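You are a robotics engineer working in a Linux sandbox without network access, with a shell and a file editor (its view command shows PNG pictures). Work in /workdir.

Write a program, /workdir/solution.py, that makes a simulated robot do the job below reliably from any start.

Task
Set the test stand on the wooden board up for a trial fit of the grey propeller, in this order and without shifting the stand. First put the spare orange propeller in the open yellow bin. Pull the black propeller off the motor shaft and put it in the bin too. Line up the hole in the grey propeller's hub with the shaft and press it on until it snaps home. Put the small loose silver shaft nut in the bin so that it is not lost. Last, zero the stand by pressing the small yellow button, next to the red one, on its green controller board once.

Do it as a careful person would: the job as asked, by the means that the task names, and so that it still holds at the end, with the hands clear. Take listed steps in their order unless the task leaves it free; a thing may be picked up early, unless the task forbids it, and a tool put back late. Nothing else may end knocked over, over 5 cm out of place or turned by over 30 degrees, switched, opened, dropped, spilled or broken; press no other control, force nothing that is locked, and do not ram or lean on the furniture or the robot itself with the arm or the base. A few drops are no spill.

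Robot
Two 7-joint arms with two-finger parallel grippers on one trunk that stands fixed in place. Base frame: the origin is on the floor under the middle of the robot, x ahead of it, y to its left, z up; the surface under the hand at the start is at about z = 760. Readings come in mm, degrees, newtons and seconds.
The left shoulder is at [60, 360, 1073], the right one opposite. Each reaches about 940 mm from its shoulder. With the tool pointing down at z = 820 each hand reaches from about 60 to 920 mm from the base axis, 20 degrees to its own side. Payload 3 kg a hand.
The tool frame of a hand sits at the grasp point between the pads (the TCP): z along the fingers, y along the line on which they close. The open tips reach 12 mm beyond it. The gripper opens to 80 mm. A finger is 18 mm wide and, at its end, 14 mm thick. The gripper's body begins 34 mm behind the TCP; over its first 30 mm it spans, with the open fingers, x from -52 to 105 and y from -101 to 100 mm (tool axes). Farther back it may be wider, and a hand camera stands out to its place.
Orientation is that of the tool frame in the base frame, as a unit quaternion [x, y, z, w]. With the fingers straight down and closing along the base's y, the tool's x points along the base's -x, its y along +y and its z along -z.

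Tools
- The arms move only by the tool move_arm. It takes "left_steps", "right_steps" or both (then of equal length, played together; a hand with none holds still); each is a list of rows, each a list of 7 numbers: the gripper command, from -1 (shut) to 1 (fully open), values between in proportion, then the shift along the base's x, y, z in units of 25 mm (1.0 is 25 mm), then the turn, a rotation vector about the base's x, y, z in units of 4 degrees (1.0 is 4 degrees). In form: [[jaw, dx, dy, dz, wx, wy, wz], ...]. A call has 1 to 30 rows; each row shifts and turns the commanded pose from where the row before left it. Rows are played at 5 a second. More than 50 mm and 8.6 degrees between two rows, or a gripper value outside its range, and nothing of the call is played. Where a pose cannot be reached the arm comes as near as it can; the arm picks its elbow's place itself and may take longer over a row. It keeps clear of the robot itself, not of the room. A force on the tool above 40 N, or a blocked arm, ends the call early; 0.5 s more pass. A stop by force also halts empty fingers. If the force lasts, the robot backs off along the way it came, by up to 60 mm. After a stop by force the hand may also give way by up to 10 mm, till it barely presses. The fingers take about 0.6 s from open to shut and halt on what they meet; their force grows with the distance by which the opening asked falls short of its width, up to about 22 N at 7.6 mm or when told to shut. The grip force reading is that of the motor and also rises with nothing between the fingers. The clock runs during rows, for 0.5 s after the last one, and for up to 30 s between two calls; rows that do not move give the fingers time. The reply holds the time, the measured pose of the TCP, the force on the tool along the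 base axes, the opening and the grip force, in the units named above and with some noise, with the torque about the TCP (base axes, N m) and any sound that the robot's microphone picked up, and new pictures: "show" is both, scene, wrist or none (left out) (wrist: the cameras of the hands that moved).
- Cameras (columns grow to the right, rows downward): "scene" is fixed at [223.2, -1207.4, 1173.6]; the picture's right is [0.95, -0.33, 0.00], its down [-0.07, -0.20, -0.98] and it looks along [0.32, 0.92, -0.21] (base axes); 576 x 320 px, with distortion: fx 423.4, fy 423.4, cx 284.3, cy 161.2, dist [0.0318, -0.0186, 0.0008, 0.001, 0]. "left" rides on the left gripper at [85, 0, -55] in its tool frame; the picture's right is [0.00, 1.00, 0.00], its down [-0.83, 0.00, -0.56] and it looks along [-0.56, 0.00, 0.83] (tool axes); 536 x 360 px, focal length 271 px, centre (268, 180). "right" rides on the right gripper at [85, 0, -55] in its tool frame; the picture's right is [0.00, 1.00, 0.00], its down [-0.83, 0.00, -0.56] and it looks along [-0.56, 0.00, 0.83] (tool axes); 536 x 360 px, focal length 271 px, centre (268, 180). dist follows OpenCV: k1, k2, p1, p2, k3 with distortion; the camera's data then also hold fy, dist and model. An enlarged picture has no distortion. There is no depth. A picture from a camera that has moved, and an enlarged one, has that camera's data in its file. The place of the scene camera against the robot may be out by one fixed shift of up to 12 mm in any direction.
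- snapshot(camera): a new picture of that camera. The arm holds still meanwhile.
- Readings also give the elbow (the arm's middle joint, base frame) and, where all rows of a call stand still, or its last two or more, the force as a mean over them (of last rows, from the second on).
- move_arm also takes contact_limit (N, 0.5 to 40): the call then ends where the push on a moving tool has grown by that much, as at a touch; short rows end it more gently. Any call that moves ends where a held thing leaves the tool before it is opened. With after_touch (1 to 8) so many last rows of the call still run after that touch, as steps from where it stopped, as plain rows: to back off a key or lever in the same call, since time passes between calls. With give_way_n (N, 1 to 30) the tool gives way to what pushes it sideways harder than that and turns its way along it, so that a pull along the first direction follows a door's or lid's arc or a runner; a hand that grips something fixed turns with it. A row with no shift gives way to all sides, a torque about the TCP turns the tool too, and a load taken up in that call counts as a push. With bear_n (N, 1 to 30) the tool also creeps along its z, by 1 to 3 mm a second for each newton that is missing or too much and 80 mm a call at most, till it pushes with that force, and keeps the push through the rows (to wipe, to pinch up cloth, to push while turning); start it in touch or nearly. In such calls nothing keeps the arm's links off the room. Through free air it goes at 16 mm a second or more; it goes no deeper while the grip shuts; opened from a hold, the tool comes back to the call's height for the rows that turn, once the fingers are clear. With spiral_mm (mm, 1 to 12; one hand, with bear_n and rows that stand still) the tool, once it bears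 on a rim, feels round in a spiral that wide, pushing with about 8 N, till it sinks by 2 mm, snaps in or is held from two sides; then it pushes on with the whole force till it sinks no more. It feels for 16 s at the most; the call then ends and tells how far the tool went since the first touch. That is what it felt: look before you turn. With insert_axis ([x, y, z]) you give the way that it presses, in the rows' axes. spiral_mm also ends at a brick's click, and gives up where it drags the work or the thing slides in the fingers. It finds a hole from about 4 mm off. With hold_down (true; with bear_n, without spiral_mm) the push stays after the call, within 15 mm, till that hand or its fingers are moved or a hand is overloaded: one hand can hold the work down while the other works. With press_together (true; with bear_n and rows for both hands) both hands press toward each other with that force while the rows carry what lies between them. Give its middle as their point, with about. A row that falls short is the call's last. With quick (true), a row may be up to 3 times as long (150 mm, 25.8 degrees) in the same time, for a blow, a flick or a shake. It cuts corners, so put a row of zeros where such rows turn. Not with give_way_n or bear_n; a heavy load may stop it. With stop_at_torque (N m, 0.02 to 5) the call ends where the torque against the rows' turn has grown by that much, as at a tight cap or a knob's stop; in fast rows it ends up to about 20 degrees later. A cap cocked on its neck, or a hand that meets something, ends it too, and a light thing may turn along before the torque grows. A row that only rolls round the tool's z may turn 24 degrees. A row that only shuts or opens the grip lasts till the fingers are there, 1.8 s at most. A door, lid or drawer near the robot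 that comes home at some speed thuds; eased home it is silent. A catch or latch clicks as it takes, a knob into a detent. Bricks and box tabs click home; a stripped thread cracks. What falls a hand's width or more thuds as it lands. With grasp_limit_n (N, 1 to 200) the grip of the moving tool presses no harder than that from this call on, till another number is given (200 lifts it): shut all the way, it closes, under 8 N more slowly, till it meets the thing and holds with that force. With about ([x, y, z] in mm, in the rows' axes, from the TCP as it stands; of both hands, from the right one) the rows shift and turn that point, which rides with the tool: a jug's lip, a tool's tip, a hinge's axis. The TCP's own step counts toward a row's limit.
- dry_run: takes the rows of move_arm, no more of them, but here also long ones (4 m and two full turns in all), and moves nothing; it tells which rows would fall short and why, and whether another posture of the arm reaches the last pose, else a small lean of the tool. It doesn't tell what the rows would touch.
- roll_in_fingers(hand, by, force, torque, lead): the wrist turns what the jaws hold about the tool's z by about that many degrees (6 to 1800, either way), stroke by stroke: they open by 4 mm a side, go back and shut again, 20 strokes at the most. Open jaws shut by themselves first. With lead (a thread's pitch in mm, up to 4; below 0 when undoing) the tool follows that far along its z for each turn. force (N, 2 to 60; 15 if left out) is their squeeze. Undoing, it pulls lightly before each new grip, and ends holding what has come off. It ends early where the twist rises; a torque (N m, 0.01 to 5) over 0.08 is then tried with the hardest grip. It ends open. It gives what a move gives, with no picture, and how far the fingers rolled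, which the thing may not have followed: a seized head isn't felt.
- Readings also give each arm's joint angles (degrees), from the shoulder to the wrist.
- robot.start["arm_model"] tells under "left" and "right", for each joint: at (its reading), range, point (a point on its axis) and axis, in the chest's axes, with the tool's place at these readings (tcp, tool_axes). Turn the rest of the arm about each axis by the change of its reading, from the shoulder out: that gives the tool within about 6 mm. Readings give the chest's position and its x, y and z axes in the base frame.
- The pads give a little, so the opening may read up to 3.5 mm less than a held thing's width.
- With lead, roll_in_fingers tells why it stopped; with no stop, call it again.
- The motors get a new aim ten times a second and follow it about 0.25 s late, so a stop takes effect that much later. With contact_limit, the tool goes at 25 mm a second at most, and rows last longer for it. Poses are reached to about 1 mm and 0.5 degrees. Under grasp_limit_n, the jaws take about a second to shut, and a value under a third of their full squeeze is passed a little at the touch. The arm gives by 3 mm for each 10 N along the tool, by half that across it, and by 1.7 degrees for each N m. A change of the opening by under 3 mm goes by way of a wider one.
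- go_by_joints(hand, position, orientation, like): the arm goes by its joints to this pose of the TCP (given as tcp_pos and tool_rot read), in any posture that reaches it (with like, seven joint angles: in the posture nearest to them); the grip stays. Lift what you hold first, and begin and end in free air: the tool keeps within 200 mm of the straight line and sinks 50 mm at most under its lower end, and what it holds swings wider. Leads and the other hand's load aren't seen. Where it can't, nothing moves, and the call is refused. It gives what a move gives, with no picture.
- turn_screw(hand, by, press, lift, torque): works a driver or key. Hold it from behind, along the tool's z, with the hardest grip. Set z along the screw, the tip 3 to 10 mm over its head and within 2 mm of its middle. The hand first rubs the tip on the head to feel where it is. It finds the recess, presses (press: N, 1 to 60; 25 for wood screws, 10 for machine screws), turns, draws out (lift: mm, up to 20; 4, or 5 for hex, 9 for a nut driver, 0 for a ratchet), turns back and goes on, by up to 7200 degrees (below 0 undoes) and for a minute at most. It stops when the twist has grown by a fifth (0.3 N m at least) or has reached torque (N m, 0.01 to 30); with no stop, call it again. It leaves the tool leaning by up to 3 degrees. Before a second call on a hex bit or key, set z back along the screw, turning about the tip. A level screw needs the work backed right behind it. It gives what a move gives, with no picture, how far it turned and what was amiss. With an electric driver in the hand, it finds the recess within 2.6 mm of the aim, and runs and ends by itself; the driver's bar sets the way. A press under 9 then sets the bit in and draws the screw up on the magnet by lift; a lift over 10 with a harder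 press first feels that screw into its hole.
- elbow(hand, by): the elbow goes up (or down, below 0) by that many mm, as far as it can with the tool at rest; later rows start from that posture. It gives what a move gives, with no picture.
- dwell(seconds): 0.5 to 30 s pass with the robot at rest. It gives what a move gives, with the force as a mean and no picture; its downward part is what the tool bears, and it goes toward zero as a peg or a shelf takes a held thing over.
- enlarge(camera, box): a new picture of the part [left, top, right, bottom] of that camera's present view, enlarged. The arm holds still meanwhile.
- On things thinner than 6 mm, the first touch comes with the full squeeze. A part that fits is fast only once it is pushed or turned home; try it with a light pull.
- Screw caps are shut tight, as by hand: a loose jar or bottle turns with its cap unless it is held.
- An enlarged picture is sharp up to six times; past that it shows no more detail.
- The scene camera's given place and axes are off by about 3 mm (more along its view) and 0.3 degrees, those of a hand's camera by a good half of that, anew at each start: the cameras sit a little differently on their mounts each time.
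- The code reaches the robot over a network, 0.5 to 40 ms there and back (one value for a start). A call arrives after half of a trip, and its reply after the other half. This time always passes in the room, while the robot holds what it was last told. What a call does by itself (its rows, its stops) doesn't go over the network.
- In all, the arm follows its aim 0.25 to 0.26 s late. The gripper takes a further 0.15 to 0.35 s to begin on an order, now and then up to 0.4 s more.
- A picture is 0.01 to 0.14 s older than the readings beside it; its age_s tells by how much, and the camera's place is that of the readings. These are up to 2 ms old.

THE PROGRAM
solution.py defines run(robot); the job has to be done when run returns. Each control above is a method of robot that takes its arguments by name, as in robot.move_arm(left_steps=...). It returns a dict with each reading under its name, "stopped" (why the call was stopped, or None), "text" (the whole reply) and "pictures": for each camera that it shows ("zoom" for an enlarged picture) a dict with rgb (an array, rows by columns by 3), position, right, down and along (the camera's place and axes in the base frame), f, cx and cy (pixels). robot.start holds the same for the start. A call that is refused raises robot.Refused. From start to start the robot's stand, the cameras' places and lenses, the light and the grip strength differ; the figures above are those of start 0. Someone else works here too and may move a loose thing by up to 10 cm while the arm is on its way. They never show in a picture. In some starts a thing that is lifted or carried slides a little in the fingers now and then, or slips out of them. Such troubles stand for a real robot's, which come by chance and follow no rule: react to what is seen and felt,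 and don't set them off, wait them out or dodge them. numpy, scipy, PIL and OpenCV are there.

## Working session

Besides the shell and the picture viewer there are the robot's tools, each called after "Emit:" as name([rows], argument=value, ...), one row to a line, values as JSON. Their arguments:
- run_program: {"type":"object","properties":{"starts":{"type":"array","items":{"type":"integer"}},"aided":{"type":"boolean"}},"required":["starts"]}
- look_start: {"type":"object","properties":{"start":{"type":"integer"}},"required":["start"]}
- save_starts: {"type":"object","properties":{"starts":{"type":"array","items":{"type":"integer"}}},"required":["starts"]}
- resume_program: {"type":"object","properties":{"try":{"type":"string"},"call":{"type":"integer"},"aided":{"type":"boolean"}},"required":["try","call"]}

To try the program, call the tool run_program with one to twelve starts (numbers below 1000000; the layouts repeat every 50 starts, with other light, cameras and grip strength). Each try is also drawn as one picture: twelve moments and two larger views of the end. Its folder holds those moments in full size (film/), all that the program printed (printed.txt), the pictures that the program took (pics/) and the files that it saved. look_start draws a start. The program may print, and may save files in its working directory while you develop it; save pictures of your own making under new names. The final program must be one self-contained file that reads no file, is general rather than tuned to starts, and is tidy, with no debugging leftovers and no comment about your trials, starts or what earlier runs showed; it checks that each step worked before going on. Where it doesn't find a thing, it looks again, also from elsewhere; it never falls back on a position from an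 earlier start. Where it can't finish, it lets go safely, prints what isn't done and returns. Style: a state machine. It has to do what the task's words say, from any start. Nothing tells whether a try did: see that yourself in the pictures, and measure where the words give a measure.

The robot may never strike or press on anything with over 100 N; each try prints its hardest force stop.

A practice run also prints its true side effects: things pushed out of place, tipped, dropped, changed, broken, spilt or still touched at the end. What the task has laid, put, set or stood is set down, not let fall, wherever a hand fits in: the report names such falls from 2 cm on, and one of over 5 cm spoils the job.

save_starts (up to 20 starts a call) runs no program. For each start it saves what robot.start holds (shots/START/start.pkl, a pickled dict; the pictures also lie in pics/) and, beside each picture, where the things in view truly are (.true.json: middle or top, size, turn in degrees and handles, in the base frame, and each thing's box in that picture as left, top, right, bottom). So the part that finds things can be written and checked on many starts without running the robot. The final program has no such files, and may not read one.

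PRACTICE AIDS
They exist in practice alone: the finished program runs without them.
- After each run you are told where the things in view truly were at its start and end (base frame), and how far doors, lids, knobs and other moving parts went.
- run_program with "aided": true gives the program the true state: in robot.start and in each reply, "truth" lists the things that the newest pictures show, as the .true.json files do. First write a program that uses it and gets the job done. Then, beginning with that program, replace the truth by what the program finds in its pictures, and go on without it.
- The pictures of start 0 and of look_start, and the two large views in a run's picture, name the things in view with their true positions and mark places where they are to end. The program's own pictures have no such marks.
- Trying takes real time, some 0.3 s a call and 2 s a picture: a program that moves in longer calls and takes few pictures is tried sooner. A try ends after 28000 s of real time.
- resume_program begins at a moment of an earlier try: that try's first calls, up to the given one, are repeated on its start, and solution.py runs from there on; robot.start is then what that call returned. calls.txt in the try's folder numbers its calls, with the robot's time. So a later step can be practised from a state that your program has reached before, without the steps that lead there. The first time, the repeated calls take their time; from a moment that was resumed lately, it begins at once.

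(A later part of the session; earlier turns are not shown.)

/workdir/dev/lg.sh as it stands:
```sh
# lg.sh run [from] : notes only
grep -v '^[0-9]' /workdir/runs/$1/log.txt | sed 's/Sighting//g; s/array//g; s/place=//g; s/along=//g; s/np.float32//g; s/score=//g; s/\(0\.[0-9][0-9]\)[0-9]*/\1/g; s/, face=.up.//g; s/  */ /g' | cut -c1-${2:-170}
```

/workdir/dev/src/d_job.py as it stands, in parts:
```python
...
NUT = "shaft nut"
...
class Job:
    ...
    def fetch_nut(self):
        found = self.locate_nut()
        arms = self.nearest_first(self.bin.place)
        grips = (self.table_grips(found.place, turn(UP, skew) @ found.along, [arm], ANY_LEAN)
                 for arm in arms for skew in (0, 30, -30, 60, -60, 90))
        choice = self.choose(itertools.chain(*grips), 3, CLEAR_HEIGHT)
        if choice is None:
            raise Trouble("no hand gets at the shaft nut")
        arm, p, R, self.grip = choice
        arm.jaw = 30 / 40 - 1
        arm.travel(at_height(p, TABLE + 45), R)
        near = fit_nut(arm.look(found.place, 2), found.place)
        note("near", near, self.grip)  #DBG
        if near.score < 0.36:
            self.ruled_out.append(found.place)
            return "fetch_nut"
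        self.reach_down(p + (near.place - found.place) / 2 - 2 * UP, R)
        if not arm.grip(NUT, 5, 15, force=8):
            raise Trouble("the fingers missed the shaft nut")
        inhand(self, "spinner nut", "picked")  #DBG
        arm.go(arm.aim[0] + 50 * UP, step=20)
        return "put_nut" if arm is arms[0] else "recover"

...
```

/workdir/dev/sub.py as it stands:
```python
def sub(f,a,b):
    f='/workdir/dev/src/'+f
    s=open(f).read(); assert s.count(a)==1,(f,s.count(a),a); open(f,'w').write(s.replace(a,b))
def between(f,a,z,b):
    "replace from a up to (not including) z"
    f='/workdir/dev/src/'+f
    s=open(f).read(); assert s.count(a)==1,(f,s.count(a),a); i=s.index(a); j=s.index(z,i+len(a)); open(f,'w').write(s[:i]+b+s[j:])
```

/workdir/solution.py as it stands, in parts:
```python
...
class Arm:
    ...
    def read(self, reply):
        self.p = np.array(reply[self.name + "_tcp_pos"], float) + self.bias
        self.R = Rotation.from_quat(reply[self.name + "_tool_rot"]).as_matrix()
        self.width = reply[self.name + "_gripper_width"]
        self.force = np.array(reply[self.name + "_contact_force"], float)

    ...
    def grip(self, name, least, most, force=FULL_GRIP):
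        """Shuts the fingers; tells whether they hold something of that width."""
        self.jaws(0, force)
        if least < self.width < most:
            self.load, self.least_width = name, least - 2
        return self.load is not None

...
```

```bash
cd /workdir; cat dev/src/b_see.py; cat dev/src/dbg.py
```

```text
# ---------------------------------------------------------------- loose things

@dataclass(frozen=True)
class Propeller:
    name: str
    span: float
    chord: float
    shade: tuple


ORANGE = Propeller("orange propeller", 178, 18.6, (1.72, 0.56, 0.66))
GREY = Propeller("grey propeller", 203, 16.6, (1.78, 0.04, 0.04))
BLACK = Propeller("black propeller", 215, 18.0, (1.36, 0.06, 0.06))
HUB_RADIUS, HUB_LENGTH, HOLE_RADIUS = 6.9, 9.0, 2.55
NUT_RADIUS, NUT_LENGTH = 5.0, 13.0
NUT_PROFILE = [(-6.4, 5.0), (-5.6, 5.0), (-2.4, 4.5), (1.5, 3.8), (4.3, 2.7), (5.8, 1.5), (6.4, 0.5)]  # along its axis, radius
NUT_DIP = 26  # of its axis, when it rests on its cone
BIN_LENGTH, BIN_WIDTH, BIN_HEIGHT, BIN_FLOOR = 235.0, 150.0, 125.0, 4.0


@dataclass
class Sighting:
    """Where a thing lies, the direction of its length and how well it matched."""
    place: np.ndarray
    along: np.ndarray
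    score: float


def shades(rgb):
    """Brightness, red over green and green over blue, all as logarithms."""
    logs = np.log(rgb.astype(np.float32) + 8)
    return np.dstack([0.35 * logs.mean(axis=2), logs[..., 0] - logs[..., 1], logs[..., 1] - logs[..., 2]])


def magnitude(image):
    return np.sqrt(np.einsum("...k,...k", image, image))


def summit(scores):
    """The best score of a map, with its column and row to a fraction of a cell."""
    _, best, _, (column, row) = cv2.minMaxLoc(scores)
    padded = np.pad(scores, 1, mode="reflect")
    lines = padded[row + 1, column:column + 3], padded[row:row + 3, column + 1]
    dx, dy = ((c - a) / max(4 * b - 2 * a - 2 * c, 1e-9) for a, b, c in lines)
    return best, column + dx, row + dy


def match(plan, image, template):
    """Slides a template over an image that is centred on the plan; gives the best mean product and its place."""
    template = (template / np.abs(template).sum()).astype(np.float32)
    scores = cv2.matchTemplate(image.astype(np.float32), template, cv2.TM_CCORR)
    score, column, row = summit(scores)
    return score, plan.point(plan.half + column - scores.shape[1] // 2, plan.half + row - scores.shape[0] // 2)


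def peaks(scores, least, apart):
    """Local maxima of a map as (score, column, row), best first."""
    top = (scores >= cv2.dilate(scores, np.ones((apart, apart)))) & (scores > least)
    return sorted(((scores[row, column], column, row) for row, column in np.argwhere(top)), reverse=True)


def distinct(sightings, apart, count):
    """The best few sightings that lie apart from each other."""
    kept = []
    for sighting in sorted(sightings, key=lambda s: -s.score):
        if len(kept) < count and all(length(sighting.place - other.place) > apart for other in kept):
            kept.append(sighting)
    return kept


def blade_edges(kind, roll):
    """Points on the blades' four edges and the normals there, seen from above with the propeller rolled about its length."""
    share, stations = np.linspace(0.14, 0.95, 18), [0.1, 0.2, 0.3, 0.5, 0.7, 0.9, 1.0]
    middle = np.interp(share, stations, [0, 0.4, 1, 1.9, 1.1, -0.8, -1.4]) * -cos(roll)
    half = np.interp(share, stations, [0.36, 0.45, 0.71, 1, 0.97, 0.67, 0.2]) * kind.chord / 2
    pitch = np.interp(share, [0.3, 1], [0.6, 0.18])
    halves = {end: np.maximum(half * abs(cos(roll) - end * sin(roll) * pitch), 1) for end in (1, -1)}
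    points = np.array([end * (share * kind.span / 2 + 1j * (middle + side * halves[end])) for end in halves for side in (1, -1)])
    return points, 1j * np.exp(1j * np.angle(np.gradient(points, axis=1)))


class Edges(Plan):
    """A plan of the table with the direction of its edges, however faint. Its places are complex numbers."""

    def __init__(self, view, middle, reach, step):
        super().__init__(view, at_height(middle, TABLE + 6), reach, step)
        self.shade = shades(self.rgb)
        smooth = cv2.GaussianBlur(np.log(self.rgb + 8), (0, 0), 1.15)
        slope = cv2.Sobel(smooth, -1, 1, 0) + 1j * cv2.Sobel(smooth, -1, 0, 1)
        energy = (np.abs(slope) ** 2).mean(axis=2)
        faint = 0.0045 + 0.03 * cv2.dilate(energy, np.ones((9, 9)))
        self.normals = (slope ** 2).mean(axis=2) / (energy + faint) * self.seen  # at twice their angle

    @cached_property
    def hubs(self):
        """How much each place looks like a hub with its bore."""
        around = (np.arange(-14, 15) + 1j * np.arange(-14, 15)[:, None]) * self.step
        rings = sum(np.exp(-(np.abs(around) - radius) ** 2) for radius in (HUB_RADIUS, HOLE_RADIUS))
        rings = rings / rings.sum() * np.exp(2j * np.angle(around))
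        return sum(cv2.filter2D(part(self.normals), -1, part(rings)) for part in (np.real, np.imag))

    def flat(self, point):
        return complex(*(point - self.middle)[:2])

    def place(self, flat):
        return self.middle + [flat.real, flat.imag, 0]

    def at(self, image, places):
        rows, columns = (np.rint(part / self.step).astype(int) + self.half for part in (places.imag, places.real))
        return image[rows, columns]

    def fit(self, kind, hubs, angles, roll):
        """The best fit of a propeller among hub places and angles: by its hub, its edges, the weakest most, and its shade."""
        points, normals = (np.exp(1j * np.radians(angles))[:, None, None] * part for part in blade_edges(kind, roll))
        points = hubs[:, None, None, None] + points
        seen = self.at(self.seen, points)
        edges = ((self.at(self.normals, points) * np.conj(normals) ** 2).real.sum(axis=-1) + 0.5) / (seen.sum(axis=-1) + 2)
        scores = 0.35 * (edges.mean(axis=-1) + edges.min(axis=-1)) + 0.3 * self.at(self.hubs, hubs)[:, None]
        hub, angle = np.unravel_index(scores.argmax(), scores.shape)
        inside = (points[hub, angle, ::2] + points[hub, angle, 1::2]) / 2
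        shown = self.at(self.shade, inside[self.at(self.seen, inside)])
        off_shade = length(np.median(shown, axis=0) - kind.shade) if len(shown) > 10 else 1
        return Sighting(self.place(hubs[hub]), heading(angles[angle]), scores[hub, angle] - 2 * max(off_shade - 0.2, 0))


def find_propeller(view, kind, middle, reach):
    """Tries the propeller's outline on everything that looks like a hub."""
    plan = Edges(view, middle, reach + kind.span / 2 + 8, 0.7)
    hubs = peaks(plan.hubs * (np.hypot(plan.x, plan.y) < reach), 0.12, 11)[:80]
    guesses = [plan.fit(kind, np.array([plan.flat(plan.point(column, row))]), np.arange(180), roll)
               for _, column, row in hubs for roll in (0, 180, 70, -70)]
    shifts = (np.arange(-3, 4) + 1j * np.arange(-3, 4)[:, None]).ravel() * plan.step
    fits = [plan.fit(kind, plan.flat(guess.place) + shifts, bearing(guess.along) + np.arange(-2, 2.1, 0.5), roll)
            for guess in distinct(guesses, 4, 4) for roll in (0, 180, 35, -35, 70, -70)]
    best = max(fits, key=lambda fit: fit.score, default=None)
    if best is None or best.score < 0.47:
        return None
    contrast, hole = find_hole(view, best.place + 3 * UP, UP, 3)
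    if contrast > 0.15:
        best.place = hole - 3 * UP
    return best


def find_hole(view, middle, normal, reach):
    """The dark bore in a light hub's face near middle, and its contrast."""
    ex = unit(np.cross(normal, view.axes[1]))
    plan = Plan(view, middle, reach + HUB_RADIUS, 0.2, ex, np.cross(normal, ex))
    radius = np.hypot(plan.x, plan.y)[int(reach * 5):-int(reach * 5), int(reach * 5):-int(reach * 5)]
    bore, face = radius < HOLE_RADIUS, (radius > HOLE_RADIUS) & (radius < HUB_RADIUS - 2)
    return match(plan, np.log(plan.rgb.mean(axis=2) + 8), face / face.sum() - bore / bore.sum())


def fit_hub(view, middle, axes):
    """Fits the rim and both ends of the bore to a held hub, seen a little from the side of its first axis.

    The axes run along the blades, across them and out of the hub's face. Gives the shift from
    middle along them, the tilt about the second one, and how clearly the weakest edge shows.
    """
    light = np.log(view.rgb.mean(axis=2, dtype=np.float32) + 8)

    def edge(centres, radius, angles, blur):
        smooth = cv2.GaussianBlur(light, (0, 0), blur)
        slope = np.dstack([cv2.Sobel(smooth, -1, 1, 0), cv2.Sobel(smooth, -1, 0, 1)]) * blur
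        ring = np.column_stack([np.cos(np.radians(angles)), np.sin(np.radians(angles))]) @ axes[:2]
        pixels = view.pixel(centres[:, None] + radius * ring)
        normals = pixels - view.pixel(centres[:, None])
        across = (cv2.remap(slope, pixels.astype(np.float32), None, cv2.INTER_LINEAR) * normals).sum(axis=2)
        across = np.abs(across) / magnitude(normals)
        return (across / (across + 0.6)).mean(axis=1)

    face = expected = middle + axes[2] * HUB_LENGTH / 2
    sight = unit(face - view.origin)
    for counts, steps, blur in (((32, 5, 4), (0.25, 0.25, 2), 2.5), ((5, 5, 8), (0.06, 0.06, 0.3), 1.2)):
        ticks = [np.arange(-count, count + 1) * step for count, step in zip(counts, steps)]
        faces = face + np.stack(np.meshgrid(*ticks), -1).reshape(-1, 3) @ np.array([axes[0], axes[1], sight])
        bore, rim = edge(faces, HOLE_RADIUS, np.arange(0, 360, 10), blur), edge(faces, HUB_RADIUS, np.r_[-40:41:8, 120:241:6], blur)
        best = np.argmax(bore + rim)
        face = faces[best]
    note("face", axes @ (face - expected), bore[best], rim[best])  #DBG
    depth = (face - expected) @ axes[2]
    if abs(depth) < 2.5:  # less than the picture tells about depth
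        face = face - sight * depth / (sight @ axes[2])
    tilts = np.arange(-5, 14, 0.25)
    outward = np.column_stack([np.sin(np.radians(tilts)), 0 * tilts, np.cos(np.radians(tilts))]) @ axes
    far_end = edge(face - outward * HUB_LENGTH, HOLE_RADIUS, np.arange(150, 211, 5), 1.2)
    tilt = np.argmax(far_end)
    shift = axes @ (face - outward[tilt] * HUB_LENGTH / 2 - middle)
    return shift, tilts[tilt], min(bore[best], rim[best], far_end[tilt] - 0.25)


def blobs(mask):
    """Outlines of a mask's regions, largest first."""
    contours, _ = cv2.findContours(mask.astype(np.uint8), cv2.RETR_EXTERNAL, cv2.CHAIN_APPROX_NONE)
    return sorted(contours, key=cv2.contourArea, reverse=True)


def is_yellow(rgb):
    _, red, green = np.moveaxis(shades(rgb), 2, 0)
    return (green - red > 0.34) & (red > -0.12) & (red < 0.36)


def yellow_regions(rgb, seen):
    """Outlines of the yellow regions, largest first and without the small ones."""
    regions = blobs(cv2.morphologyEx((is_yellow(rgb) & seen).astype(np.uint8), cv2.MORPH_OPEN, np.ones((3, 3))))
    return [region for region in regions if cv2.contourArea(region) >= 0.03 * cv2.contourArea(regions[0])]


def find_bin(view, middle, reach):
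    """The rectangle round the bin's yellow, at the height of the rim; the score is 1 for a true fit."""
    plan = Plan(view, at_height(middle, TABLE + BIN_HEIGHT), reach, 1)
    outline, *others = yellow_regions(plan.rgb, plan.seen) or [None]
    if outline is None or cv2.contourArea(cv2.convexHull(outline)) < 0.2 * BIN_LENGTH * BIN_WIDTH:
        return None
    for region in others:
        joined = np.vstack([outline, region])
        if all(np.sort(cv2.minAreaRect(joined)[1]) < [BIN_WIDTH + 15, BIN_LENGTH + 15]):
            outline = joined
    centre, size, angle = cv2.minAreaRect(outline)
    along = heading(angle if size[0] > size[1] else angle + 90)
    misfit = max(abs(max(size) - BIN_LENGTH), abs(min(size) - BIN_WIDTH))
    return Sighting(at_height(plan.point(*centre), TABLE), along if along @ X > 0 else -along, 1 - misfit / 100)


def bin_has_moved(view, box):
    """Whether the bin's outline fits a picture from close by clearly better somewhere else."""
    regions = yellow_regions(view.rgb, view.clear > 0)
    if not regions:
        return True
    pixels = np.argwhere(view.clear[::10, ::10]) * 10
    yellow = cv2.fillConvexPoly(np.zeros_like(view.clear), cv2.convexHull(np.vstack(regions)), 1)[tuple(pixels.T)] > 0
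    ways = np.column_stack([(pixels[:, ::-1] - view.centre) / view.f, np.ones(len(pixels))]) @ view.axes
    drops = view.origin[2] - TABLE - np.linspace(0, BIN_HEIGHT, 8)
    hits = view.origin + drops[:, None, None] * ways / np.maximum(-ways[:, 2:], 0.01) - box.place
    ahead, aside = hits @ box.along, hits @ np.cross(UP, box.along)

    def misfit(x, y):
        return np.mean(yellow != ((np.abs(ahead - x) < BIN_LENGTH / 2) & (np.abs(aside - y) < BIN_WIDTH / 2)).any(axis=0))

    fits = [(misfit(x, y), math.hypot(x, y) > 15) for x in range(-120, 121, 10) for y in range(-120, 121, 10)]
    note("bin misfit", min(fit for fit, far in fits if far), min(fit for fit, far in fits if not far))  #DBG
    return min(fit for fit, far in fits if far) < min(fit for fit, far in fits if not far) - 0.015


def background(plan):
    """The shades of a plan without its small things."""
    coarse = cv2.resize(np.clip(plan.rgb, 0, 255).astype(np.uint8), None, fx=0.25, fy=0.25, interpolation=cv2.INTER_AREA)
    return shades(cv2.resize(cv2.medianBlur(coarse, 15), plan.rgb.shape[1::-1]))


def propeller_in_bin(view, kind, box):
    """Whether enough that is redder or darker than the yellow shows between the bin's walls."""
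    plan = Plan(view, box.place + 15 * UP, BIN_LENGTH / 2, 1, box.along, np.cross(UP, box.along))
    change = shades(plan.rgb) - background(plan)
    shows = change[..., 1] > 0.25 if kind is ORANGE else change[..., 0] < -0.22
    return (shows & plan.seen & (np.abs(plan.x) < BIN_LENGTH / 2 - 25) & (np.abs(plan.y) < BIN_WIDTH / 2 - 10)).sum() > 500


def find_specks(view, middle, reach):
    """Small things that lie alone on the table: they have edges in all directions, and few are round them."""
    plan = Plan(view, at_height(middle, TABLE + NUT_RADIUS), reach + 25, 1)
    smooth, seen = cv2.GaussianBlur(shades(plan.rgb), (0, 0), 1), cv2.erode(plan.seen.astype(np.uint8), np.ones((7, 7)))
    dx, dy = cv2.Sobel(smooth, -1, 1, 0), cv2.Sobel(smooth, -1, 0, 1)
    xx, xy, yy = (cv2.GaussianBlur(product.sum(axis=2) * seen, (0, 0), 5) for product in (dx * dx, dx * dy, dy * dy))
    weaker, stronger = (np.sqrt(np.maximum((xx + yy) / 2 + sign * np.hypot((xx - yy) / 2, xy), 0)) for sign in (-1, 1))
    ring = (np.abs(np.hypot(*np.mgrid[-23:24, -23:24]) - 19.5) < 3.5).astype(np.float32)
    around = cv2.filter2D(stronger, -1, ring / ring.sum())
    alone = (weaker - around) / (weaker + around + 0.1) * (np.hypot(plan.x, plan.y) < reach)
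    return [Sighting(plan.point(column, row), X, score) for score, column, row in peaks(alone, 0.05, 15)]


def nut_outline(axis, sight):
    """Points on the nut's outline and the normals there, as they fall on the table along a line of sight."""
    ring = np.array([heading(angle) for angle in range(0, 360, 15)]) @ frame(axis, np.cross(axis, sight + X)).T
    body = np.vstack([ahead * axis + radius * ring for ahead, radius in NUT_PROFILE])
    hull = cv2.convexHull((body - body[:, 2:] * sight / sight[2])[:, :2].astype(np.float32))[:, 0] @ [1, 1j]
    hull = np.append(hull, hull[0])
    way = np.append(0, np.cumsum(np.abs(np.diff(hull))))
    points = np.interp(np.linspace(0, way[-1], 48, endpoint=False), way, hull)
    return points, 1j * np.exp(1j * np.angle(np.roll(points, -1) - np.roll(points, 1)))


def fit_nut(view, place):
    """The best fit of the nut near a place: lying, resting on its cone or upright. It mirrors the ground, so only edges count."""
    plan = Edges(view, place, 35, 0.3)
    places = (np.arange(-8.4, 8.5, 0.6) + 1j * np.arange(-8.4, 8.5, 0.6)[:, None]).ravel()
    fits = []
    for angle, dip in [(0, -90), *itertools.product(range(0, 360, 10), (0, NUT_DIP))]:
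        points, normals = nut_outline(heading(angle) * cos(dip) - UP * sin(dip), plan.middle - view.origin)
        sectors = (plan.at(plan.normals, places[:, None] + points) * np.conj(normals) ** 2).real.reshape(-1, 6, 8).mean(axis=2)
        scores = 0.7 * sectors.mean(axis=1) + 0.3 * sectors.min(axis=1)
        fits.append(Sighting(plan.place(places[scores.argmax()]), heading(angle), scores.max()))
    return max(fits, key=lambda fit: fit.score)
import pickle, builtins
np.set_printoptions(precision=1,suppress=True,linewidth=220)
_log=open('log.txt','w')
def note(*a): builtins.print(*a,file=_log,flush=True)
def log(arm,r,n,opt):
    note('%.0f'%r['t'],arm.name,n,arm.p,'F',arm.force,'w',arm.width,'J',np.round(r[arm.name+'_joint angles']).astype(int),arm.heard,arm.stop[:90],opt or '')
def truth(r,name):
    for t in r.get('truth',[]):
        if t['name']==name: return t
def keep(name,view):
    pickle.dump(view.__dict__,open(name+'.pkl','wb')); cv2.imwrite(name+'.png',view.rgb[:,:,::-1]); return view
def inhand(job,name,tag):
    A=job.arm
    if 'truth' not in A.robot.start: return
    t=truth(A.robot.snapshot(camera=A.name),name)
    note('   TRUE',name,tag,t and (A.R.T@(np.array(t['centre'])-A.p),t['centre'],t['yaw'],t['tilt'],t['foot_top_z']),'believed',job.grip.hub)
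```

```bash
cd /workdir; cat dev/src/c_stand.py; cat dev/build.sh; cat dev/t_nut.py
```

```text
# ---------------------------------------------------------------- the test stand

AXIS_HEIGHT = 114.0
SHAFT_TIP, FLANGE = 12.0, -3.2  # along the shaft, from the hub's place
STAND_BOXES = [((-75, -22, -120), (15, 22, 20)), ((-230, -150, -120), (-8, 125, -75))]  # the motor's post, the board
BUTTON_SPACING = 13.0
WHITE, SILVER, COPPER, DARK = (1.87, 0.04, 0.06), (1.81, 0.05, 0.07), (1.68, 0.42, 0.5), (1.42, 0.05, 0.03)
# From the rear: start and end along the axis (0 is the hub's middle), radius at both, shade.
MOTOR = [(-42, -38.5, 12, 12, (1.7, 0.08, 0.1)), (-38.5, -33.5, 10, 13, COPPER), (-33.5, -21, 14, 14, SILVER),
         (-21, -19.5, 14, 14, COPPER), (-19.5, -15, 14, 6, COPPER), (-15, -11.3, 3.5, 3.5, COPPER),
         (-11.3, -5, 5.8, 5.8, SILVER), (-5, -3.2, 6.7, 6.7, SILVER), (-3.2, 5.8, 6.7, 6.7, DARK),
         (5.8, SHAFT_TIP, 2.4, 2.4, SILVER)]
MOUNT = [(-67, -42, 17.7, (1.75, 0.06, 0.08), -15), (-67, -42, 17.7, WHITE, 15.5), (-61.5, -48.5, 6.5, (1.7, 0.04, 0.06), 15.5)]


def draw_motor(plan, view, hub, axis, reach):
    """The motor and its mount as they would show on a plan that is centred on hub, and where they are."""
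    size = int(reach / plan.step)
    image, mask = np.zeros((2 * size + 1, 2 * size + 1, 3), np.float32), np.zeros((2 * size + 1,) * 2, np.uint8)
    left = np.cross(UP, axis)
    ring = np.array([left * cos(angle) + UP * sin(angle) for angle in range(0, 360, 15)])
    parts = [(np.vstack([start * axis + near * ring, end * axis + far * ring]), shade) for start, end, near, far, shade in MOTOR]
    block = [(np.array([s * axis + t * left + z * UP for s in (start, end) for t in (-half, half) for z in (low, 15.5)]), shade)
             for start, end, half, shade, low in MOUNT]
    from_front = (view.origin - hub) @ axis > -30
    for points, shade in block + parts if from_front else parts[::-1] + block:
        rays = hub + points - view.origin
        flat = view.origin + rays * ((hub - view.origin)[2] / rays[:, 2:]) - plan.middle
        corners = cv2.convexHull(np.round((flat @ np.array([plan.ex, plan.ey]).T / plan.step + size) * 16).astype(np.int32))
        cv2.fillConvexPoly(image, corners, shade, cv2.LINE_8, 4)
        cv2.fillConvexPoly(mask, corners, 1, cv2.LINE_8, 4)
    return image, mask


def correlate(image, template, mask):
    """Normalised correlation of a masked template; flat regions score low."""
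    weight = (mask / mask.sum()).astype(np.float32)
    centred = (template - (template * weight[..., None]).sum(axis=(0, 1))) * mask[..., None]
    product = cv2.matchTemplate(image, centred * weight[..., None], cv2.TM_CCORR)
    spread = cv2.matchTemplate(magnitude(image) ** 2, weight, cv2.TM_CCORR)
    for channel in cv2.split(image):
        spread -= cv2.matchTemplate(channel, weight, cv2.TM_CCORR) ** 2
    own = (magnitude(centred) ** 2 * weight).sum()
    return 2 * product / (np.maximum(spread, 0) + own)


def slopes(image, blur):
    """How strongly an image changes along its columns and along its rows, from 0 to 1."""
    smooth = cv2.GaussianBlur(image, (0, 0), blur)
    return np.dstack([np.tanh(magnitude(cv2.Sobel(smooth, -1, *way)) * blur * 2.5) for way in ((1, 0), (0, 1))])


def fit_motor(view, middle, reach, angles, step):
    """The best match of the motor model near middle; gives the hub's place and the shaft's direction."""
    middle = at_height(middle, TABLE + AXIS_HEIGHT)
    mean = float(np.mean(angles))
    plan = Plan(view, middle, reach + 70, step, heading(mean), heading(mean + 90))
    image = shades(plan.rgb) * plan.seen[..., None] + np.float32(SILVER) * ~plan.seen[..., None]
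    fits = []
    for angle in angles:
        axis = heading(angle)
        model, mask = draw_motor(plan, view, middle + 27 * axis, axis, 70)
        scores = correlate(image, model, mask)
        if step < 0.5:
            edges = slopes(model, 1) ** 2
            scores = (scores + cv2.matchTemplate(slopes(image, 1.5), edges / edges.sum(), cv2.TM_CCORR)) / 2
        score, column, row = summit(scores)
        bell = plan.point(plan.half + column - scores.shape[1] // 2, plan.half + row - scores.shape[0] // 2)
        fits.append(Sighting(bell + 27 * axis, axis, score))
    return max(fits, key=lambda fit: fit.score)


def light_green(shade):
    return (shade[..., 0] > 1.62) & (shade[..., 1] < -0.04) & (shade[..., 2] > 0.1) & (shade[..., 2] < 0.55)


def spot_boards(view):
    """Middles of light green circuit boards."""
    plan = Plan(view, view.onto(view.centre, UP * (TABLE + 20)), 420, 2)
    green = cv2.GaussianBlur((light_green(shades(plan.rgb)) & plan.seen).astype(np.float32), (0, 0), 10)
    return [Sighting(plan.point(column, row), X, score) for score, column, row in peaks(green, 0.08, 41)[:3]]


def spot_motor(view, board):
    """Tries the motor model on the copper-coloured patches round a circuit board."""
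    plan = Plan(view, at_height(board, TABLE + AXIS_HEIGHT), 200, 2)
    shade = shades(plan.rgb)
    copper = np.exp(-(magnitude(shade - np.float32(COPPER)) / 0.22) ** 2) * plan.seen
    light = np.exp(-(magnitude(shade - np.float32(WHITE)) / 0.2) ** 2) * plan.seen
    patches = (cv2.GaussianBlur(copper, (0, 0), 3) - cv2.GaussianBlur(copper, (0, 0), 12)) * cv2.GaussianBlur(light, (0, 0), 12)
    patches *= np.hypot(plan.x, plan.y) < 170
    fits = [fit_motor(view, plan.point(column, row), 20, range(0, 360, 10), 2) for _, column, row in peaks(patches, 0.003, 15)[:5]]
    return max((fit for fit in fits if fit.score > 0.55), key=lambda fit: fit.score, default=None)


def facing(view, middle, axis, reach, step):
    """The plan of a plane across the shaft."""
    return Plan(view, middle, reach, step, np.cross(UP, axis), UP)


def find_disc(plan, image, radius, surround):
    """A round patch that is higher in image than the ring about it; gives the difference and its middle."""
    size = int(surround / plan.step)
    apart = np.hypot(*np.mgrid[-size:size + 1, -size:size + 1]) * plan.step
    disc, ring = apart < radius, (apart > radius) & (apart < surround)
    contrast, place = match(plan, image, disc / disc.sum() - ring / ring.sum())
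    return 2 * contrast, place


def find_shaft_tip(view, hub, axis):
    """The hub's middle, from the bright end of the shaft in the black hub."""
    plan = facing(view, hub + SHAFT_TIP * axis, axis, 13, 0.15)
    contrast, tip = find_disc(plan, np.log(plan.rgb.mean(axis=2) + 8), 2.4, 4.5)
    return tip - SHAFT_TIP * axis if contrast > 0.3 else None


def tint(plan):
    return np.clip(shades(plan.rgb)[..., 1:].sum(axis=2), 0.2, 0.8)


def find_flange(view, hub, axis):
    """The hub's middle, from the colourless flange in front of the copper bell."""
    plan = facing(view, hub + FLANGE * axis, axis, 16, 0.15)
    contrast, flange = find_disc(plan, -tint(plan), HUB_RADIUS, 9)
    return flange - FLANGE * axis if contrast > 0.25 else None


def along_blades(plan, image, angle, near, far):
    """The mean of image on a line through the plan's middle."""
    ahead, aside = plan.x * cos(angle) + plan.y * sin(angle), plan.y * cos(angle) - plan.x * sin(angle)
    return image[(np.abs(aside) < 2) & (np.abs(ahead) > near) & (np.abs(ahead) < far) & plan.seen].mean()


def find_blades(view, hub, axis):
    """The direction of the black propeller's upper blade: the middle of the darkest line through the hub."""
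    plan = facing(view, hub + 2 * axis, axis, 90, 0.7)
    light = np.log(plan.rgb.mean(axis=2) + 8)
    angles = np.arange(0, 180, 2)
    levels = np.array([along_blades(plan, light, angle, 9, 90) for angle in angles])
    depth = np.median(levels) - levels.min()
    if depth < 0.35:
        return None
    weights = np.maximum(levels.min() + depth / 2 - levels, 0)
    angle = np.degrees(np.angle(weights @ np.exp(2j * np.radians(angles)))) / 2 % 180
    return plan.ex * cos(angle) + plan.ey * sin(angle)


def blades_on_shaft(view, hub, axis, blade):
    """Whether colourless blade roots cover the copper bell on both sides of the hub."""
    plan = facing(view, hub, axis, 14, 0.3)
    angle = math.degrees(math.atan2(blade @ plan.ey, blade @ plan.ex))
    levels = [along_blades(plan, tint(plan), angle + change, 8, 10.5) for change in range(-45, 135, 15)]
    return min(levels[:7]) < 0.33 and max(levels) > 0.55


def find_buttons(view, middle, reach):
    """The yellow and the red cap, a button's spacing apart on green, on the level of middle."""
    plan = Plan(view, middle, reach, 0.25)
    shade = shades(plan.rgb)
    green = cv2.blur(((shade[..., 1] < -0.02) & (shade[..., 2] > 0.05)).astype(np.float32), (81, 81))

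    def caps(colour):
        spots = cv2.GaussianBlur(colour, (0, 0), 4) - cv2.GaussianBlur(colour, (0, 0), 12)
        return [(score, plan.point(column, row)) for score, column, row in peaks(spots * plan.seen * (green > 0.25), 0.06, 17)[:12]]

    yellows = caps(np.clip(shade[..., 2] - 1.5 * np.maximum(shade[..., 1] - 0.15, 0), 0.2, 0.9))
    reds = caps(np.clip(shade[..., 1] - np.maximum(shade[..., 2] - 0.1, 0), 0.1, 0.7))
    pairs = [(first * second, yellow, red) for first, yellow in yellows for second, red in reds
             if abs(length(yellow - red) - BUTTON_SPACING) < 2]
    return max(pairs, key=lambda pair: pair[0])[1:] if pairs else None
cd /workdir/dev/src
if [ "$1" = final ]; then cat a_base.py b_see.py c_stand.py d_job.py | grep -v '#DBG' > /workdir/solution.py
else cat a_base.py b_see.py c_stand.py d_job.py dbg.py > /workdir/solution.py; fi
python -m py_compile /workdir/solution.py && wc -l /workdir/solution.py


import random
def run(robot):
    job=Job(robot)
    rnd=random.Random(int(robot.start['pictures']['left']['rgb'].sum()))
    job.survey()
    home=job.seen[NUT].place.copy(); D=[]
    def true(): return truth(robot.snapshot(camera=job.arm.name),'spinner nut')
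    others=[(job.seen[k.name],k) for k in (ORANGE,GREY) if k.name in job.seen]
    for n in range(N):
      try:
        last=job.seen[NUT].place
        v=job.overhead(at_height(last,TABLE),420); t=true()
        c=np.array(t['centre']) if t else np.zeros(3)
        note('NUT',n,c,t and t['tilt'],'off %.0f'%length(c-last))
        sp=[s for s in find_specks(v,last,300) if s.place[0]>280 and job.gap(s.place)>0]
        for s in sorted(sp,key=lambda s:length((s.place-last)[:2])/1000-s.score)[:(8 if n%3==0 else 3)]:
            z=job.arm.look(s.place,6); f=fit_nut(z,s.place); e=length((f.place-c)[:2])
            note('  CAND','TRUE' if e<10 else 'false',s.place[:2],'%.2f %.2f d=%.0f e=%.1f'%(s.score,f.score,length((f.place-last)[:2]),e))
            D.append((dict(z.__dict__),s.place,s.score,c,last))
        pickle.dump(D,open('cands.pkl','wb'))
        if t and job.in_bin(c): break
        nxt=job.fetch_nut(); note('RESULT',nxt,job.arm.width)
        arm=job.arm
        if not arm.load: continue
        for _ in range(500):
            spot=home+(heading(rnd.uniform(0,360))*rnd.uniform(20,130) if n%2 else heading(rnd.uniform(-10,100))*rnd.uniform(70,200))
            R=lean(heading(rnd.uniform(120,240)),UP,rnd.choice((0,20,-20)))
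            p=at_height(spot,TABLE+rnd.uniform(25,70))
            if spot[0]<home[0]+100 and job.gap(at_height(spot,TABLE+5))>35 and job.fits(arm,p,R,4) and all(box_gap(at_height(spot,TABLE+6),s,[-k.span/2,-8,-9],[k.span/2,8,9])>35 for s,k in others) and arm.reaches(arm.way(p,R,CLEAR_HEIGHT)): break
        arm.travel(p,R); arm.jaws(30); arm.go(at_height(arm.p,CLEAR_HEIGHT)); job.seen[NUT]=Sighting(p,X,0)
      except Trouble as tr:
        note('TROUBLE',tr)
        if isinstance(tr,Slip): job.seen[NUT]=Sighting(tr.place,X,0)
        for a in job.arms: a.load=None; job.withdraw(a)
        if 'not found' in str(tr) or 'no hand' in str(tr): break
N=7
```

```bash
cd /workdir; ls runs | tail -12; bash dev/lg.sh 043_start29 170 | grep -n -A22 "fetch_nut" | head -70; grep -n -B3 -A3 "left the tool" runs/043_start29/log.txt runs/043_start33/log.txt | cut -c1-330
```

```text
042_start12
042_start24
042_start25
042_start26
042_start27
042_start28
043_start28
043_start29
043_start30
043_start31
043_start32
043_start33
51:>>>> fetch_nut
52-parked left [ 458.9 538.9 1080.4]
53-speck [ 596.8 -122. 765. ] 0.45 0.64 2
54-parked right [ 459.1 -539.7 1079.1]
55-near (([ 593.2, -121.4, 766. ]), ([-1. , 0.2, 0. ]), np.float64(0.62)) Grip(hub=([-0., 0., 8.]), lean=0)
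56- TRUE spinner nut picked (([-0.2, 1.9, 9. ]), [593.0, -120.0, 765.0], -90.0, 90, [760.0, 770.0]) believed [-0. 0. 8.]
57->>>> put_nut
58-TROUBLE the shaft nut slipped out of the fingers
59->>>> recover
60-parked left [ 459.7 537.6 1080.2]
61:>>>> fetch_nut
62-speck [437.4 -90.1 765. ] 0.41 0.55 163
63-speck [346.4 -73.1 765. ] 0.17 0.38 244
64-speck [719.4 48.9 765. ] 0.07 0.07 158
65-speck [747.4 154.9 765. ] 0.14 0.28 224
66-speck [ 684.4 -110.1 765. ] 0.06 0.25 172
67-speck [758.4 50.9 765. ] 0.07 0.09 198
68-speck [345.4 89.9 765. ] 0.09 0.35 233
69-speck [828.4 52.9 765. ] 0.09 0.08 270
70-near (([437.4, -89.5, 766. ]), ([0.8, 0.6, 0. ]), np.float64(0.46)) Grip(hub=([-0., 0., 8.]), lean=0)
71- TRUE spinner nut picked (([-1.7, 0.6, 6.8]), [438.0, -89.0, 767.0], -114.0, 2, [760.0, 774.0]) believed [-0. 0. 8.]
72->>>> put_nut
73-bin misfit 0.03 0.01
74- TRUE spinner nut down (([1.3, 0.9, 7.2]), [497.0, 282.0, 784.0], 121.0, 35, [774.0, 793.0]) believed [-0. 0. 8.]
75->>>> check_nut
76-bin (([497. , 227.5, 760. ]), ([ 1., -0., -0.]), 0.99)
77-nut in bin True (([495.5, 288. , 766. ]), ([1., 0., 0.]), np.float64(0.70))
78->>>> find_button
79-parked left [ 458.8 539.3 1079.8]
80-button [ 859.9 -182.2 784.2] [ 860.1 -182.6 783.4] 0.35
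81->>>> press_button
82-click at [0.7 0.7 0.6]
83-parked right [ 459.1 -539.7 1078.8]
runs/043_start29/log.txt-164-   TRUE spinner nut picked (array([-0.2,  1.9,  9. ]), [593.0, -120.0, 765.0], -90.0, 90, [760.0, 770.0]) believed [-0.  0.  8.]
runs/043_start29/log.txt-165-261 left 4 [ 593.1 -122.8  825. ] F [ 0.  -0.2  0.8] w 9.7 J [ 31  49  14  84 -15  49  50]   
runs/043_start29/log.txt-166->>>> put_nut
runs/043_start29/log.txt:167:264 left 22 [564.4  11.9 967.5] F [0.9 1.  0.3] w 1.0 J [ 21  22  18 104 -18  63  17] heard: thud stopped in row 11 (left hand): the held thing left the tool; the commanded pose is now the 
runs/043_start29/log.txt-168-TROUBLE the shaft nut slipped out of the fingers
runs/043_start29/log.txt-169->>>> recover
runs/043_start29/log.txt-170-265 left 4 [563.6   9.6 966.6] F [-0.5  0.2  0.7] w 24.2 J [ 21  22  18 104 -18  63  17]   {'grasp_limit_n': 200}
--
runs/043_start33/log.txt-151-   TRUE spinner nut picked (array([-0.1, -0.5,  8.5]), [643.0, -120.0, 765.0], -90.0, 90, [760.0, 770.0]) believed [-0.  0.  8.]
runs/043_start33/log.txt-152-247 left 4 [ 643.4 -119.   824.3] F [-0.3 -0.7 -0.4] w 10.0 J [ 31  56  12  70 -12  56  45]   
runs/043_start33/log.txt-153->>>> put_nut
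runs/043_start33/log.txt:154:249 left 22 [613.1   9.2 965.5] F [0.7 1.  1.5] w 0.7 J [ 22  29  14  94 -17  65  15] heard: thud stopped in row 11 (left hand): the held thing left the tool; the commanded pose is now the 
runs/043_start33/log.txt-155-TROUBLE the shaft nut slipped out of the fingers
runs/043_start33/log.txt-156->>>> recover
runs/043_start33/log.txt-157-251 left 4 [612.4   8.3 964.9] F [ 0.6  0.1 -0.8] w 23.6 J [ 22  29  14  94 -17  65  15]   {'grasp_limit_n': 200}
```

```bash
cd /workdir; cp -r dev/src dev/src_ctx7; python - <<'E'
exec(open('/workdir/dev/sub.py').read())
sub('d_job.py','''        if not arm.grip(NUT, 5, 15, force=8):
''','''        if not (arm.grip(NUT, 5, 15, force=8) and arm.grip(NUT, 5, 15)):  # gently first, for it is a cone
''')
E
bash dev/build.sh; grep -n "gently" solution.py
```

```text
1548 /workdir/solution.py
1398:        if not (arm.grip(NUT, 5, 15, force=8) and arm.grip(NUT, 5, 15)):  # gently first, for it is a cone
```

Emit:
run_program(starts=[29,33,34,35], aided=true)

```text
start 29: the program ran to its end; ended at 345 s after 203 calls; force stops 0; side effects: none; picture: runs/044_start29/film.png
truly, at the start (base frame, mm): orange propeller middle [500.0, -220.0, 765.0], turned -90.0 degrees; parts bin middle [500.0, 230.0, 822.0], turned -90.0 degrees; motor bell middle [777.0, -63.0, 874.0], turned to 0.0 degrees (shut 0.0, open 360.0); black propeller middle [761.0, -47.0, 874.0], turned -134.0 degrees; spinner nut middle [593.0, -120.0, 765.0], turned -90.0 degrees; marker pen middle [410.0, -400.0, 769.0], turned -90.0 degrees; pliers middle [735.0, 267.0, 768.0], turned -8.0 degrees; grey propeller middle [530.0, 0.0, 765.0], turned 0.0 degrees; plug adapter middle [731.0, 396.0, 764.0],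 turned -75.0 degrees
truly, at the end (base frame, mm): orange propeller middle [509.0, 227.0, 772.0], turned 21.0 degrees; parts bin middle [497.0, 228.0, 822.0], turned -90.0 degrees; motor bell middle [777.0, -63.0, 874.0], turned to 2.9 degrees (shut 0.0, open 360.0); black propeller middle [488.0, 240.0, 769.0], turned 160.0 degrees; spinner nut middle [489.0, 290.0, 769.0], turned -135.0 degrees; zero button middle [861.0, -183.0, 785.0], slid to -0.0 (shut 0.0, open 1.0); marker pen middle [410.0, -400.0, 769.0], turned -90.0 degrees; 4 mm hex key middle [680.0, -415.0, 762.0], turned -70.0 degrees; small battery middle [735.0, -530.0, 778.0], turned 178.0 degrees; cell key middle [719.0, -662.0, 783.0], slid to -0.0 (shut 0.0, open 2.0); solder reel middle [705.0, 685.0, 779.0], turned -90.0 degrees; cell checker middle [732.0, -661.0, 773.0], turned -82.0 degrees; plug adapter middle [731.0, 396.0, 764.0], turned -75.0 degrees
truly, parts that move: motor bell turns from 0 (shut) to 360 (open) degrees: 0 at the start, -0.6 to 2.9 on the way, 2.9 at the end; cell key slides from 0 (shut) to 2 (open) mm: -0 at the start, -0 to -0 on the way, -0 at the end; zero button slides from 0 (shut) to 1 (open) mm: -0 at the start, -0 to -0 on the way, -0 at the end; record button slides from 0 (shut) to 1 (open) mm: -0 at the start, -0 to -0 on the way, -0 at the end
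All steps are done.

start 33: the program ran to its end; ended at 316 s after 209 calls; force stops 0; side effects: none; picture: runs/044_start33/film.png
truly, at the start (base frame, mm): orange propeller middle [550.0, -220.0, 765.0], turned -90.0 degrees; parts bin middle [550.0, 230.0, 822.0], turned -90.0 degrees; motor bell middle [827.0, -63.0, 874.0], turned to 0.0 degrees (shut 0.0, open 360.0); black propeller middle [811.0, -47.0, 874.0], turned -134.0 degrees; spinner nut middle [643.0, -120.0, 765.0], turned -90.0 degrees; marker pen middle [460.0, -400.0, 769.0], turned -90.0 degrees; pliers middle [785.0, 267.0, 768.0], turned -8.0 degrees; grey propeller middle [580.0, 0.0, 765.0], turned 0.0 degrees; plug adapter middle [781.0, 397.0, 764.0], turned -75.0 degrees
truly, at the end (base frame, mm): orange propeller middle [570.0, 219.0, 769.0], turned 37.0 degrees; parts bin middle [550.0, 230.0, 822.0], turned -90.0 degrees; motor bell middle [827.0, -63.0, 874.0], turned to 0.4 degrees (shut 0.0, open 360.0); black propeller middle [544.0, 245.0, 769.0], turned 156.0 degrees; spinner nut middle [551.0, 291.0, 769.0], turned 159.0 degrees; zero button middle [910.0, -183.0, 785.0], slid to -0.0 (shut 0.0, open 1.0); marker pen middle [460.0, -400.0, 769.0], turned -90.0 degrees; 4 mm hex key middle [730.0, -415.0, 762.0], turned -70.0 degrees; small battery middle [785.0, -530.0, 778.0], turned 178.0 degrees; solder reel middle [755.0, 685.0, 779.0], turned -90.0 degrees; cell key middle [769.0, -662.0, 783.0], slid to -0.0 (shut 0.0, open 2.0)
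truly, parts that move: motor bell turns from 0 (shut) to 360 (open) degrees: 0 at the start, -0.4 to 0.4 on the way, 0.4 at the end; cell key slides from 0 (shut) to 2 (open) mm: -0 at the start, -0 to -0 on the way, -0 at the end; zero button slides from 0 (shut) to 1 (open) mm: -0 at the start, -0 to -0 on the way, -0 at the end; record button slides from 0 (shut) to 1 (open) mm: -0 at the start, -0 to -0 on the way, -0 at the end
All steps are done.

start 34: the program ran to its end; ended at 313 s after 199 calls; force stops 0; side effects: none; picture: runs/044_start34/film.png
truly, at the start (base frame, mm): orange propeller middle [500.0, -220.0, 765.0], turned -90.0 degrees; parts bin middle [500.0, 230.0, 822.0], turned -90.0 degrees; motor bell middle [777.0, -63.0, 874.0], turned to 0.0 degrees (shut 0.0, open 360.0); black propeller middle [761.0, -47.0, 874.0], turned -134.0 degrees; spinner nut middle [593.0, -120.0, 765.0], turned -90.0 degrees; marker pen middle [410.0, -400.0, 769.0], turned -90.0 degrees; grey propeller middle [530.0, 0.0, 765.0], turned 0.0 degrees; big battery middle [780.0, -180.0, 781.0], turned 148.0 degrees; pliers middle [735.0, 267.0, 768.0], turned -8.0 degrees; 4 mm hex key middle [680.0, -415.0, 762.0], turned -70.0 degrees
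truly, at the end (base frame, mm): orange propeller middle [533.0, 202.0, 769.0], turned 24.0 degrees; parts bin middle [505.0, 229.0, 822.0], turned -89.0 degrees; motor bell middle [777.0, -63.0, 874.0], turned to -1.7 degrees (shut 0.0, open 360.0); black propeller middle [492.0, 229.0, 769.0], turned 165.0 degrees; spinner nut middle [502.0, 287.0, 769.0], turned -170.0 degrees; zero button middle [860.0, -183.0, 785.0], slid to -0.0 (shut 0.0, open 1.0); marker pen middle [410.0, -400.0, 769.0], turned -90.0 degrees; 4 mm hex key middle [680.0, -415.0, 762.0], turned -70.0 degrees; small battery middle [735.0, -530.0, 778.0], turned 178.0 degrees; cell key middle [719.0, -662.0, 783.0], slid to -0.0 (shut 0.0, open 2.0); solder reel middle [705.0, 685.0, 779.0], turned -90.0 degrees; cell checker middle [732.0, -661.0, 773.0], turned -82.0 degrees; plug adapter middle [731.0, 396.0, 764.0], turned -75.0 degrees
truly, parts that move: motor bell turns from 0 (shut) to 360 (open) degrees: 0 at the start, -1.7 to 0 on the way, -1.7 at the end; cell key slides from 0 (shut) to 2 (open) mm: -0 at the start, -0 to -0 on the way, -0 at the end; zero button slides from 0 (shut) to 1 (open) mm: -0 at the start, -0 to -0 on the way, -0 at the end; record button slides from 0 (shut) to 1 (open) mm: -0 at the start, -0 to -0 on the way, -0 at the end
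All steps are done.

start 35: the program ran to its end; ended at 312 s after 193 calls; force stops 0; side effects: none; picture: runs/044_start35/film.png
truly, at the start (base frame, mm): orange propeller middle [500.0, -220.0, 765.0], turned -90.0 degrees; parts bin middle [500.0, 230.0, 822.0], turned -90.0 degrees; motor bell middle [777.0, -63.0, 874.0], turned to 0.0 degrees (shut 0.0, open 360.0); black propeller middle [761.0, -47.0, 874.0], turned -134.0 degrees; spinner nut middle [593.0, -120.0, 765.0], turned -90.0 degrees; grey propeller middle [530.0, 0.0, 765.0], turned 0.0 degrees; big battery middle [780.0, -180.0, 781.0], turned 148.0 degrees; marker pen middle [410.0, -400.0, 769.0], turned -90.0 degrees; 4 mm hex key middle [680.0, -415.0, 762.0], turned -70.0 degrees; pliers middle [735.0, 267.0, 768.0], turned -8.0 degrees
truly, at the end (base frame, mm): orange propeller middle [520.0, 220.0, 769.0], turned 38.0 degrees; parts bin middle [498.0, 229.0, 822.0], turned -90.0 degrees; motor bell middle [777.0, -63.0, 874.0], turned to -0.2 degrees (shut 0.0, open 360.0); black propeller middle [488.0, 235.0, 769.0], turned 159.0 degrees; spinner nut middle [496.0, 288.0, 769.0], turned 162.0 degrees; zero button middle [860.0, -183.0, 785.0], slid to -0.0 (shut 0.0, open 1.0); marker pen middle [410.0, -400.0, 769.0], turned -90.0 degrees; 4 mm hex key middle [680.0, -415.0, 762.0], turned -70.0 degrees; small battery middle [735.0, -530.0, 778.0], turned 178.0 degrees; cell key middle [719.0, -662.0, 783.0], slid to -0.0 (shut 0.0, open 2.0); cell checker middle [732.0, -661.0, 773.0], turned -82.0 degrees; plug adapter middle [731.0, 396.0, 764.0], turned -75.0 degrees
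truly, parts that move: motor bell turns from 0 (shut) to 360 (open) degrees: 0 at the start, -0.2 to 0 on the way, -0.2 at the end; cell key slides from 0 (shut) to 2 (open) mm: -0 at the start, -0 to -0 on the way, -0 at the end; zero button slides from 0 (shut) to 1 (open) mm: -0 at the start, -0 to -0 on the way, -0 at the end; record button slides from 0 (shut) to 1 (open) mm: -0 at the start, -0 to -0 on the way, -0 at the end
All steps are done.
```

```bash
cd /workdir; for s in 29 33 34 35; do echo == $s; grep -n "left the tool\|TROUBLE" runs/044_start$s/log.txt | cut -c1-250; grep -A4 "spinner nut picked" runs/044_start$s/log.txt | cut -c1-200; done
```

```text
== 29
   TRUE spinner nut picked (array([0.1, 2. , 9.4]), [593.0, -120.0, 765.0], -90.0, 90, [760.0, 770.0]) believed [-0.  0.  8.]
292 left 4 [ 593.5 -122.9  824.1] F [-0.5  0.  -0.2] w 8.9 J [ 30  49  15  84 -15  49  50]   
>>>> put_nut
296 left 22 [495.  275.7 977.7] F [0.5 0.2 0.3] w 8.9 J [  9  -2  13 137 -35  65 -47]   
bin misfit 0.03911845730027548 0.01652892561983471
== 33
   TRUE spinner nut picked (array([-1.6, -0.9,  8.4]), [644.0, -121.0, 765.0], -101.0, 90, [759.0, 771.0]) believed [-0.  0.  8.]
261 left 4 [ 642.7 -120.3  824.7] F [-0.1 -0.3 -0.2] w 8.5 J [ 31  56  12  69 -12  56  35]   
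>>>> put_nut
266 left 20 [549.1 281.2 977.3] F [-0.3  0.   0.8] w 8.5 J [ 10   6  10 127 -37  66 -49]   
bin misfit 0.032097399003873824 0.018262313226342003
== 34
   TRUE spinner nut picked (array([ 2. , -0.1,  8.3]), [593.0, -122.0, 765.0], -99.0, 90, [759.0, 772.0]) believed [-0.  0.  8.]
262 left 4 [ 596.3 -121.6  824.1] F [-0.3 -0.1  0.6] w 9.1 J [ 30  49  15  83 -14  50  40]   
>>>> put_nut
266 left 20 [503.6 282.7 976.2] F [-0.4  0.1 -0.7] w 9.1 J [ 10  -1  12 136 -36  65 -46]   
bin misfit 0.040437158469945354 0.015300546448087432
== 35
   TRUE spinner nut picked (array([-0.9, -0.5,  7.4]), [593.0, -121.0, 766.0], -100.0, 90, [760.0, 772.0]) believed [-0.  0.  8.]
259 left 4 [ 592.6 -120.5  824. ] F [0.7 0.  0.2] w 8.9 J [ 30  49  15  84 -14  50  40]   
>>>> put_nut
264 left 20 [495.3 278.4 977.6] F [ 0.1 -0.1 -0.5] w 8.9 J [ 10  -2  12 137 -36  65 -47]   
bin misfit 0.033516483516483515 0.026373626373626374
```

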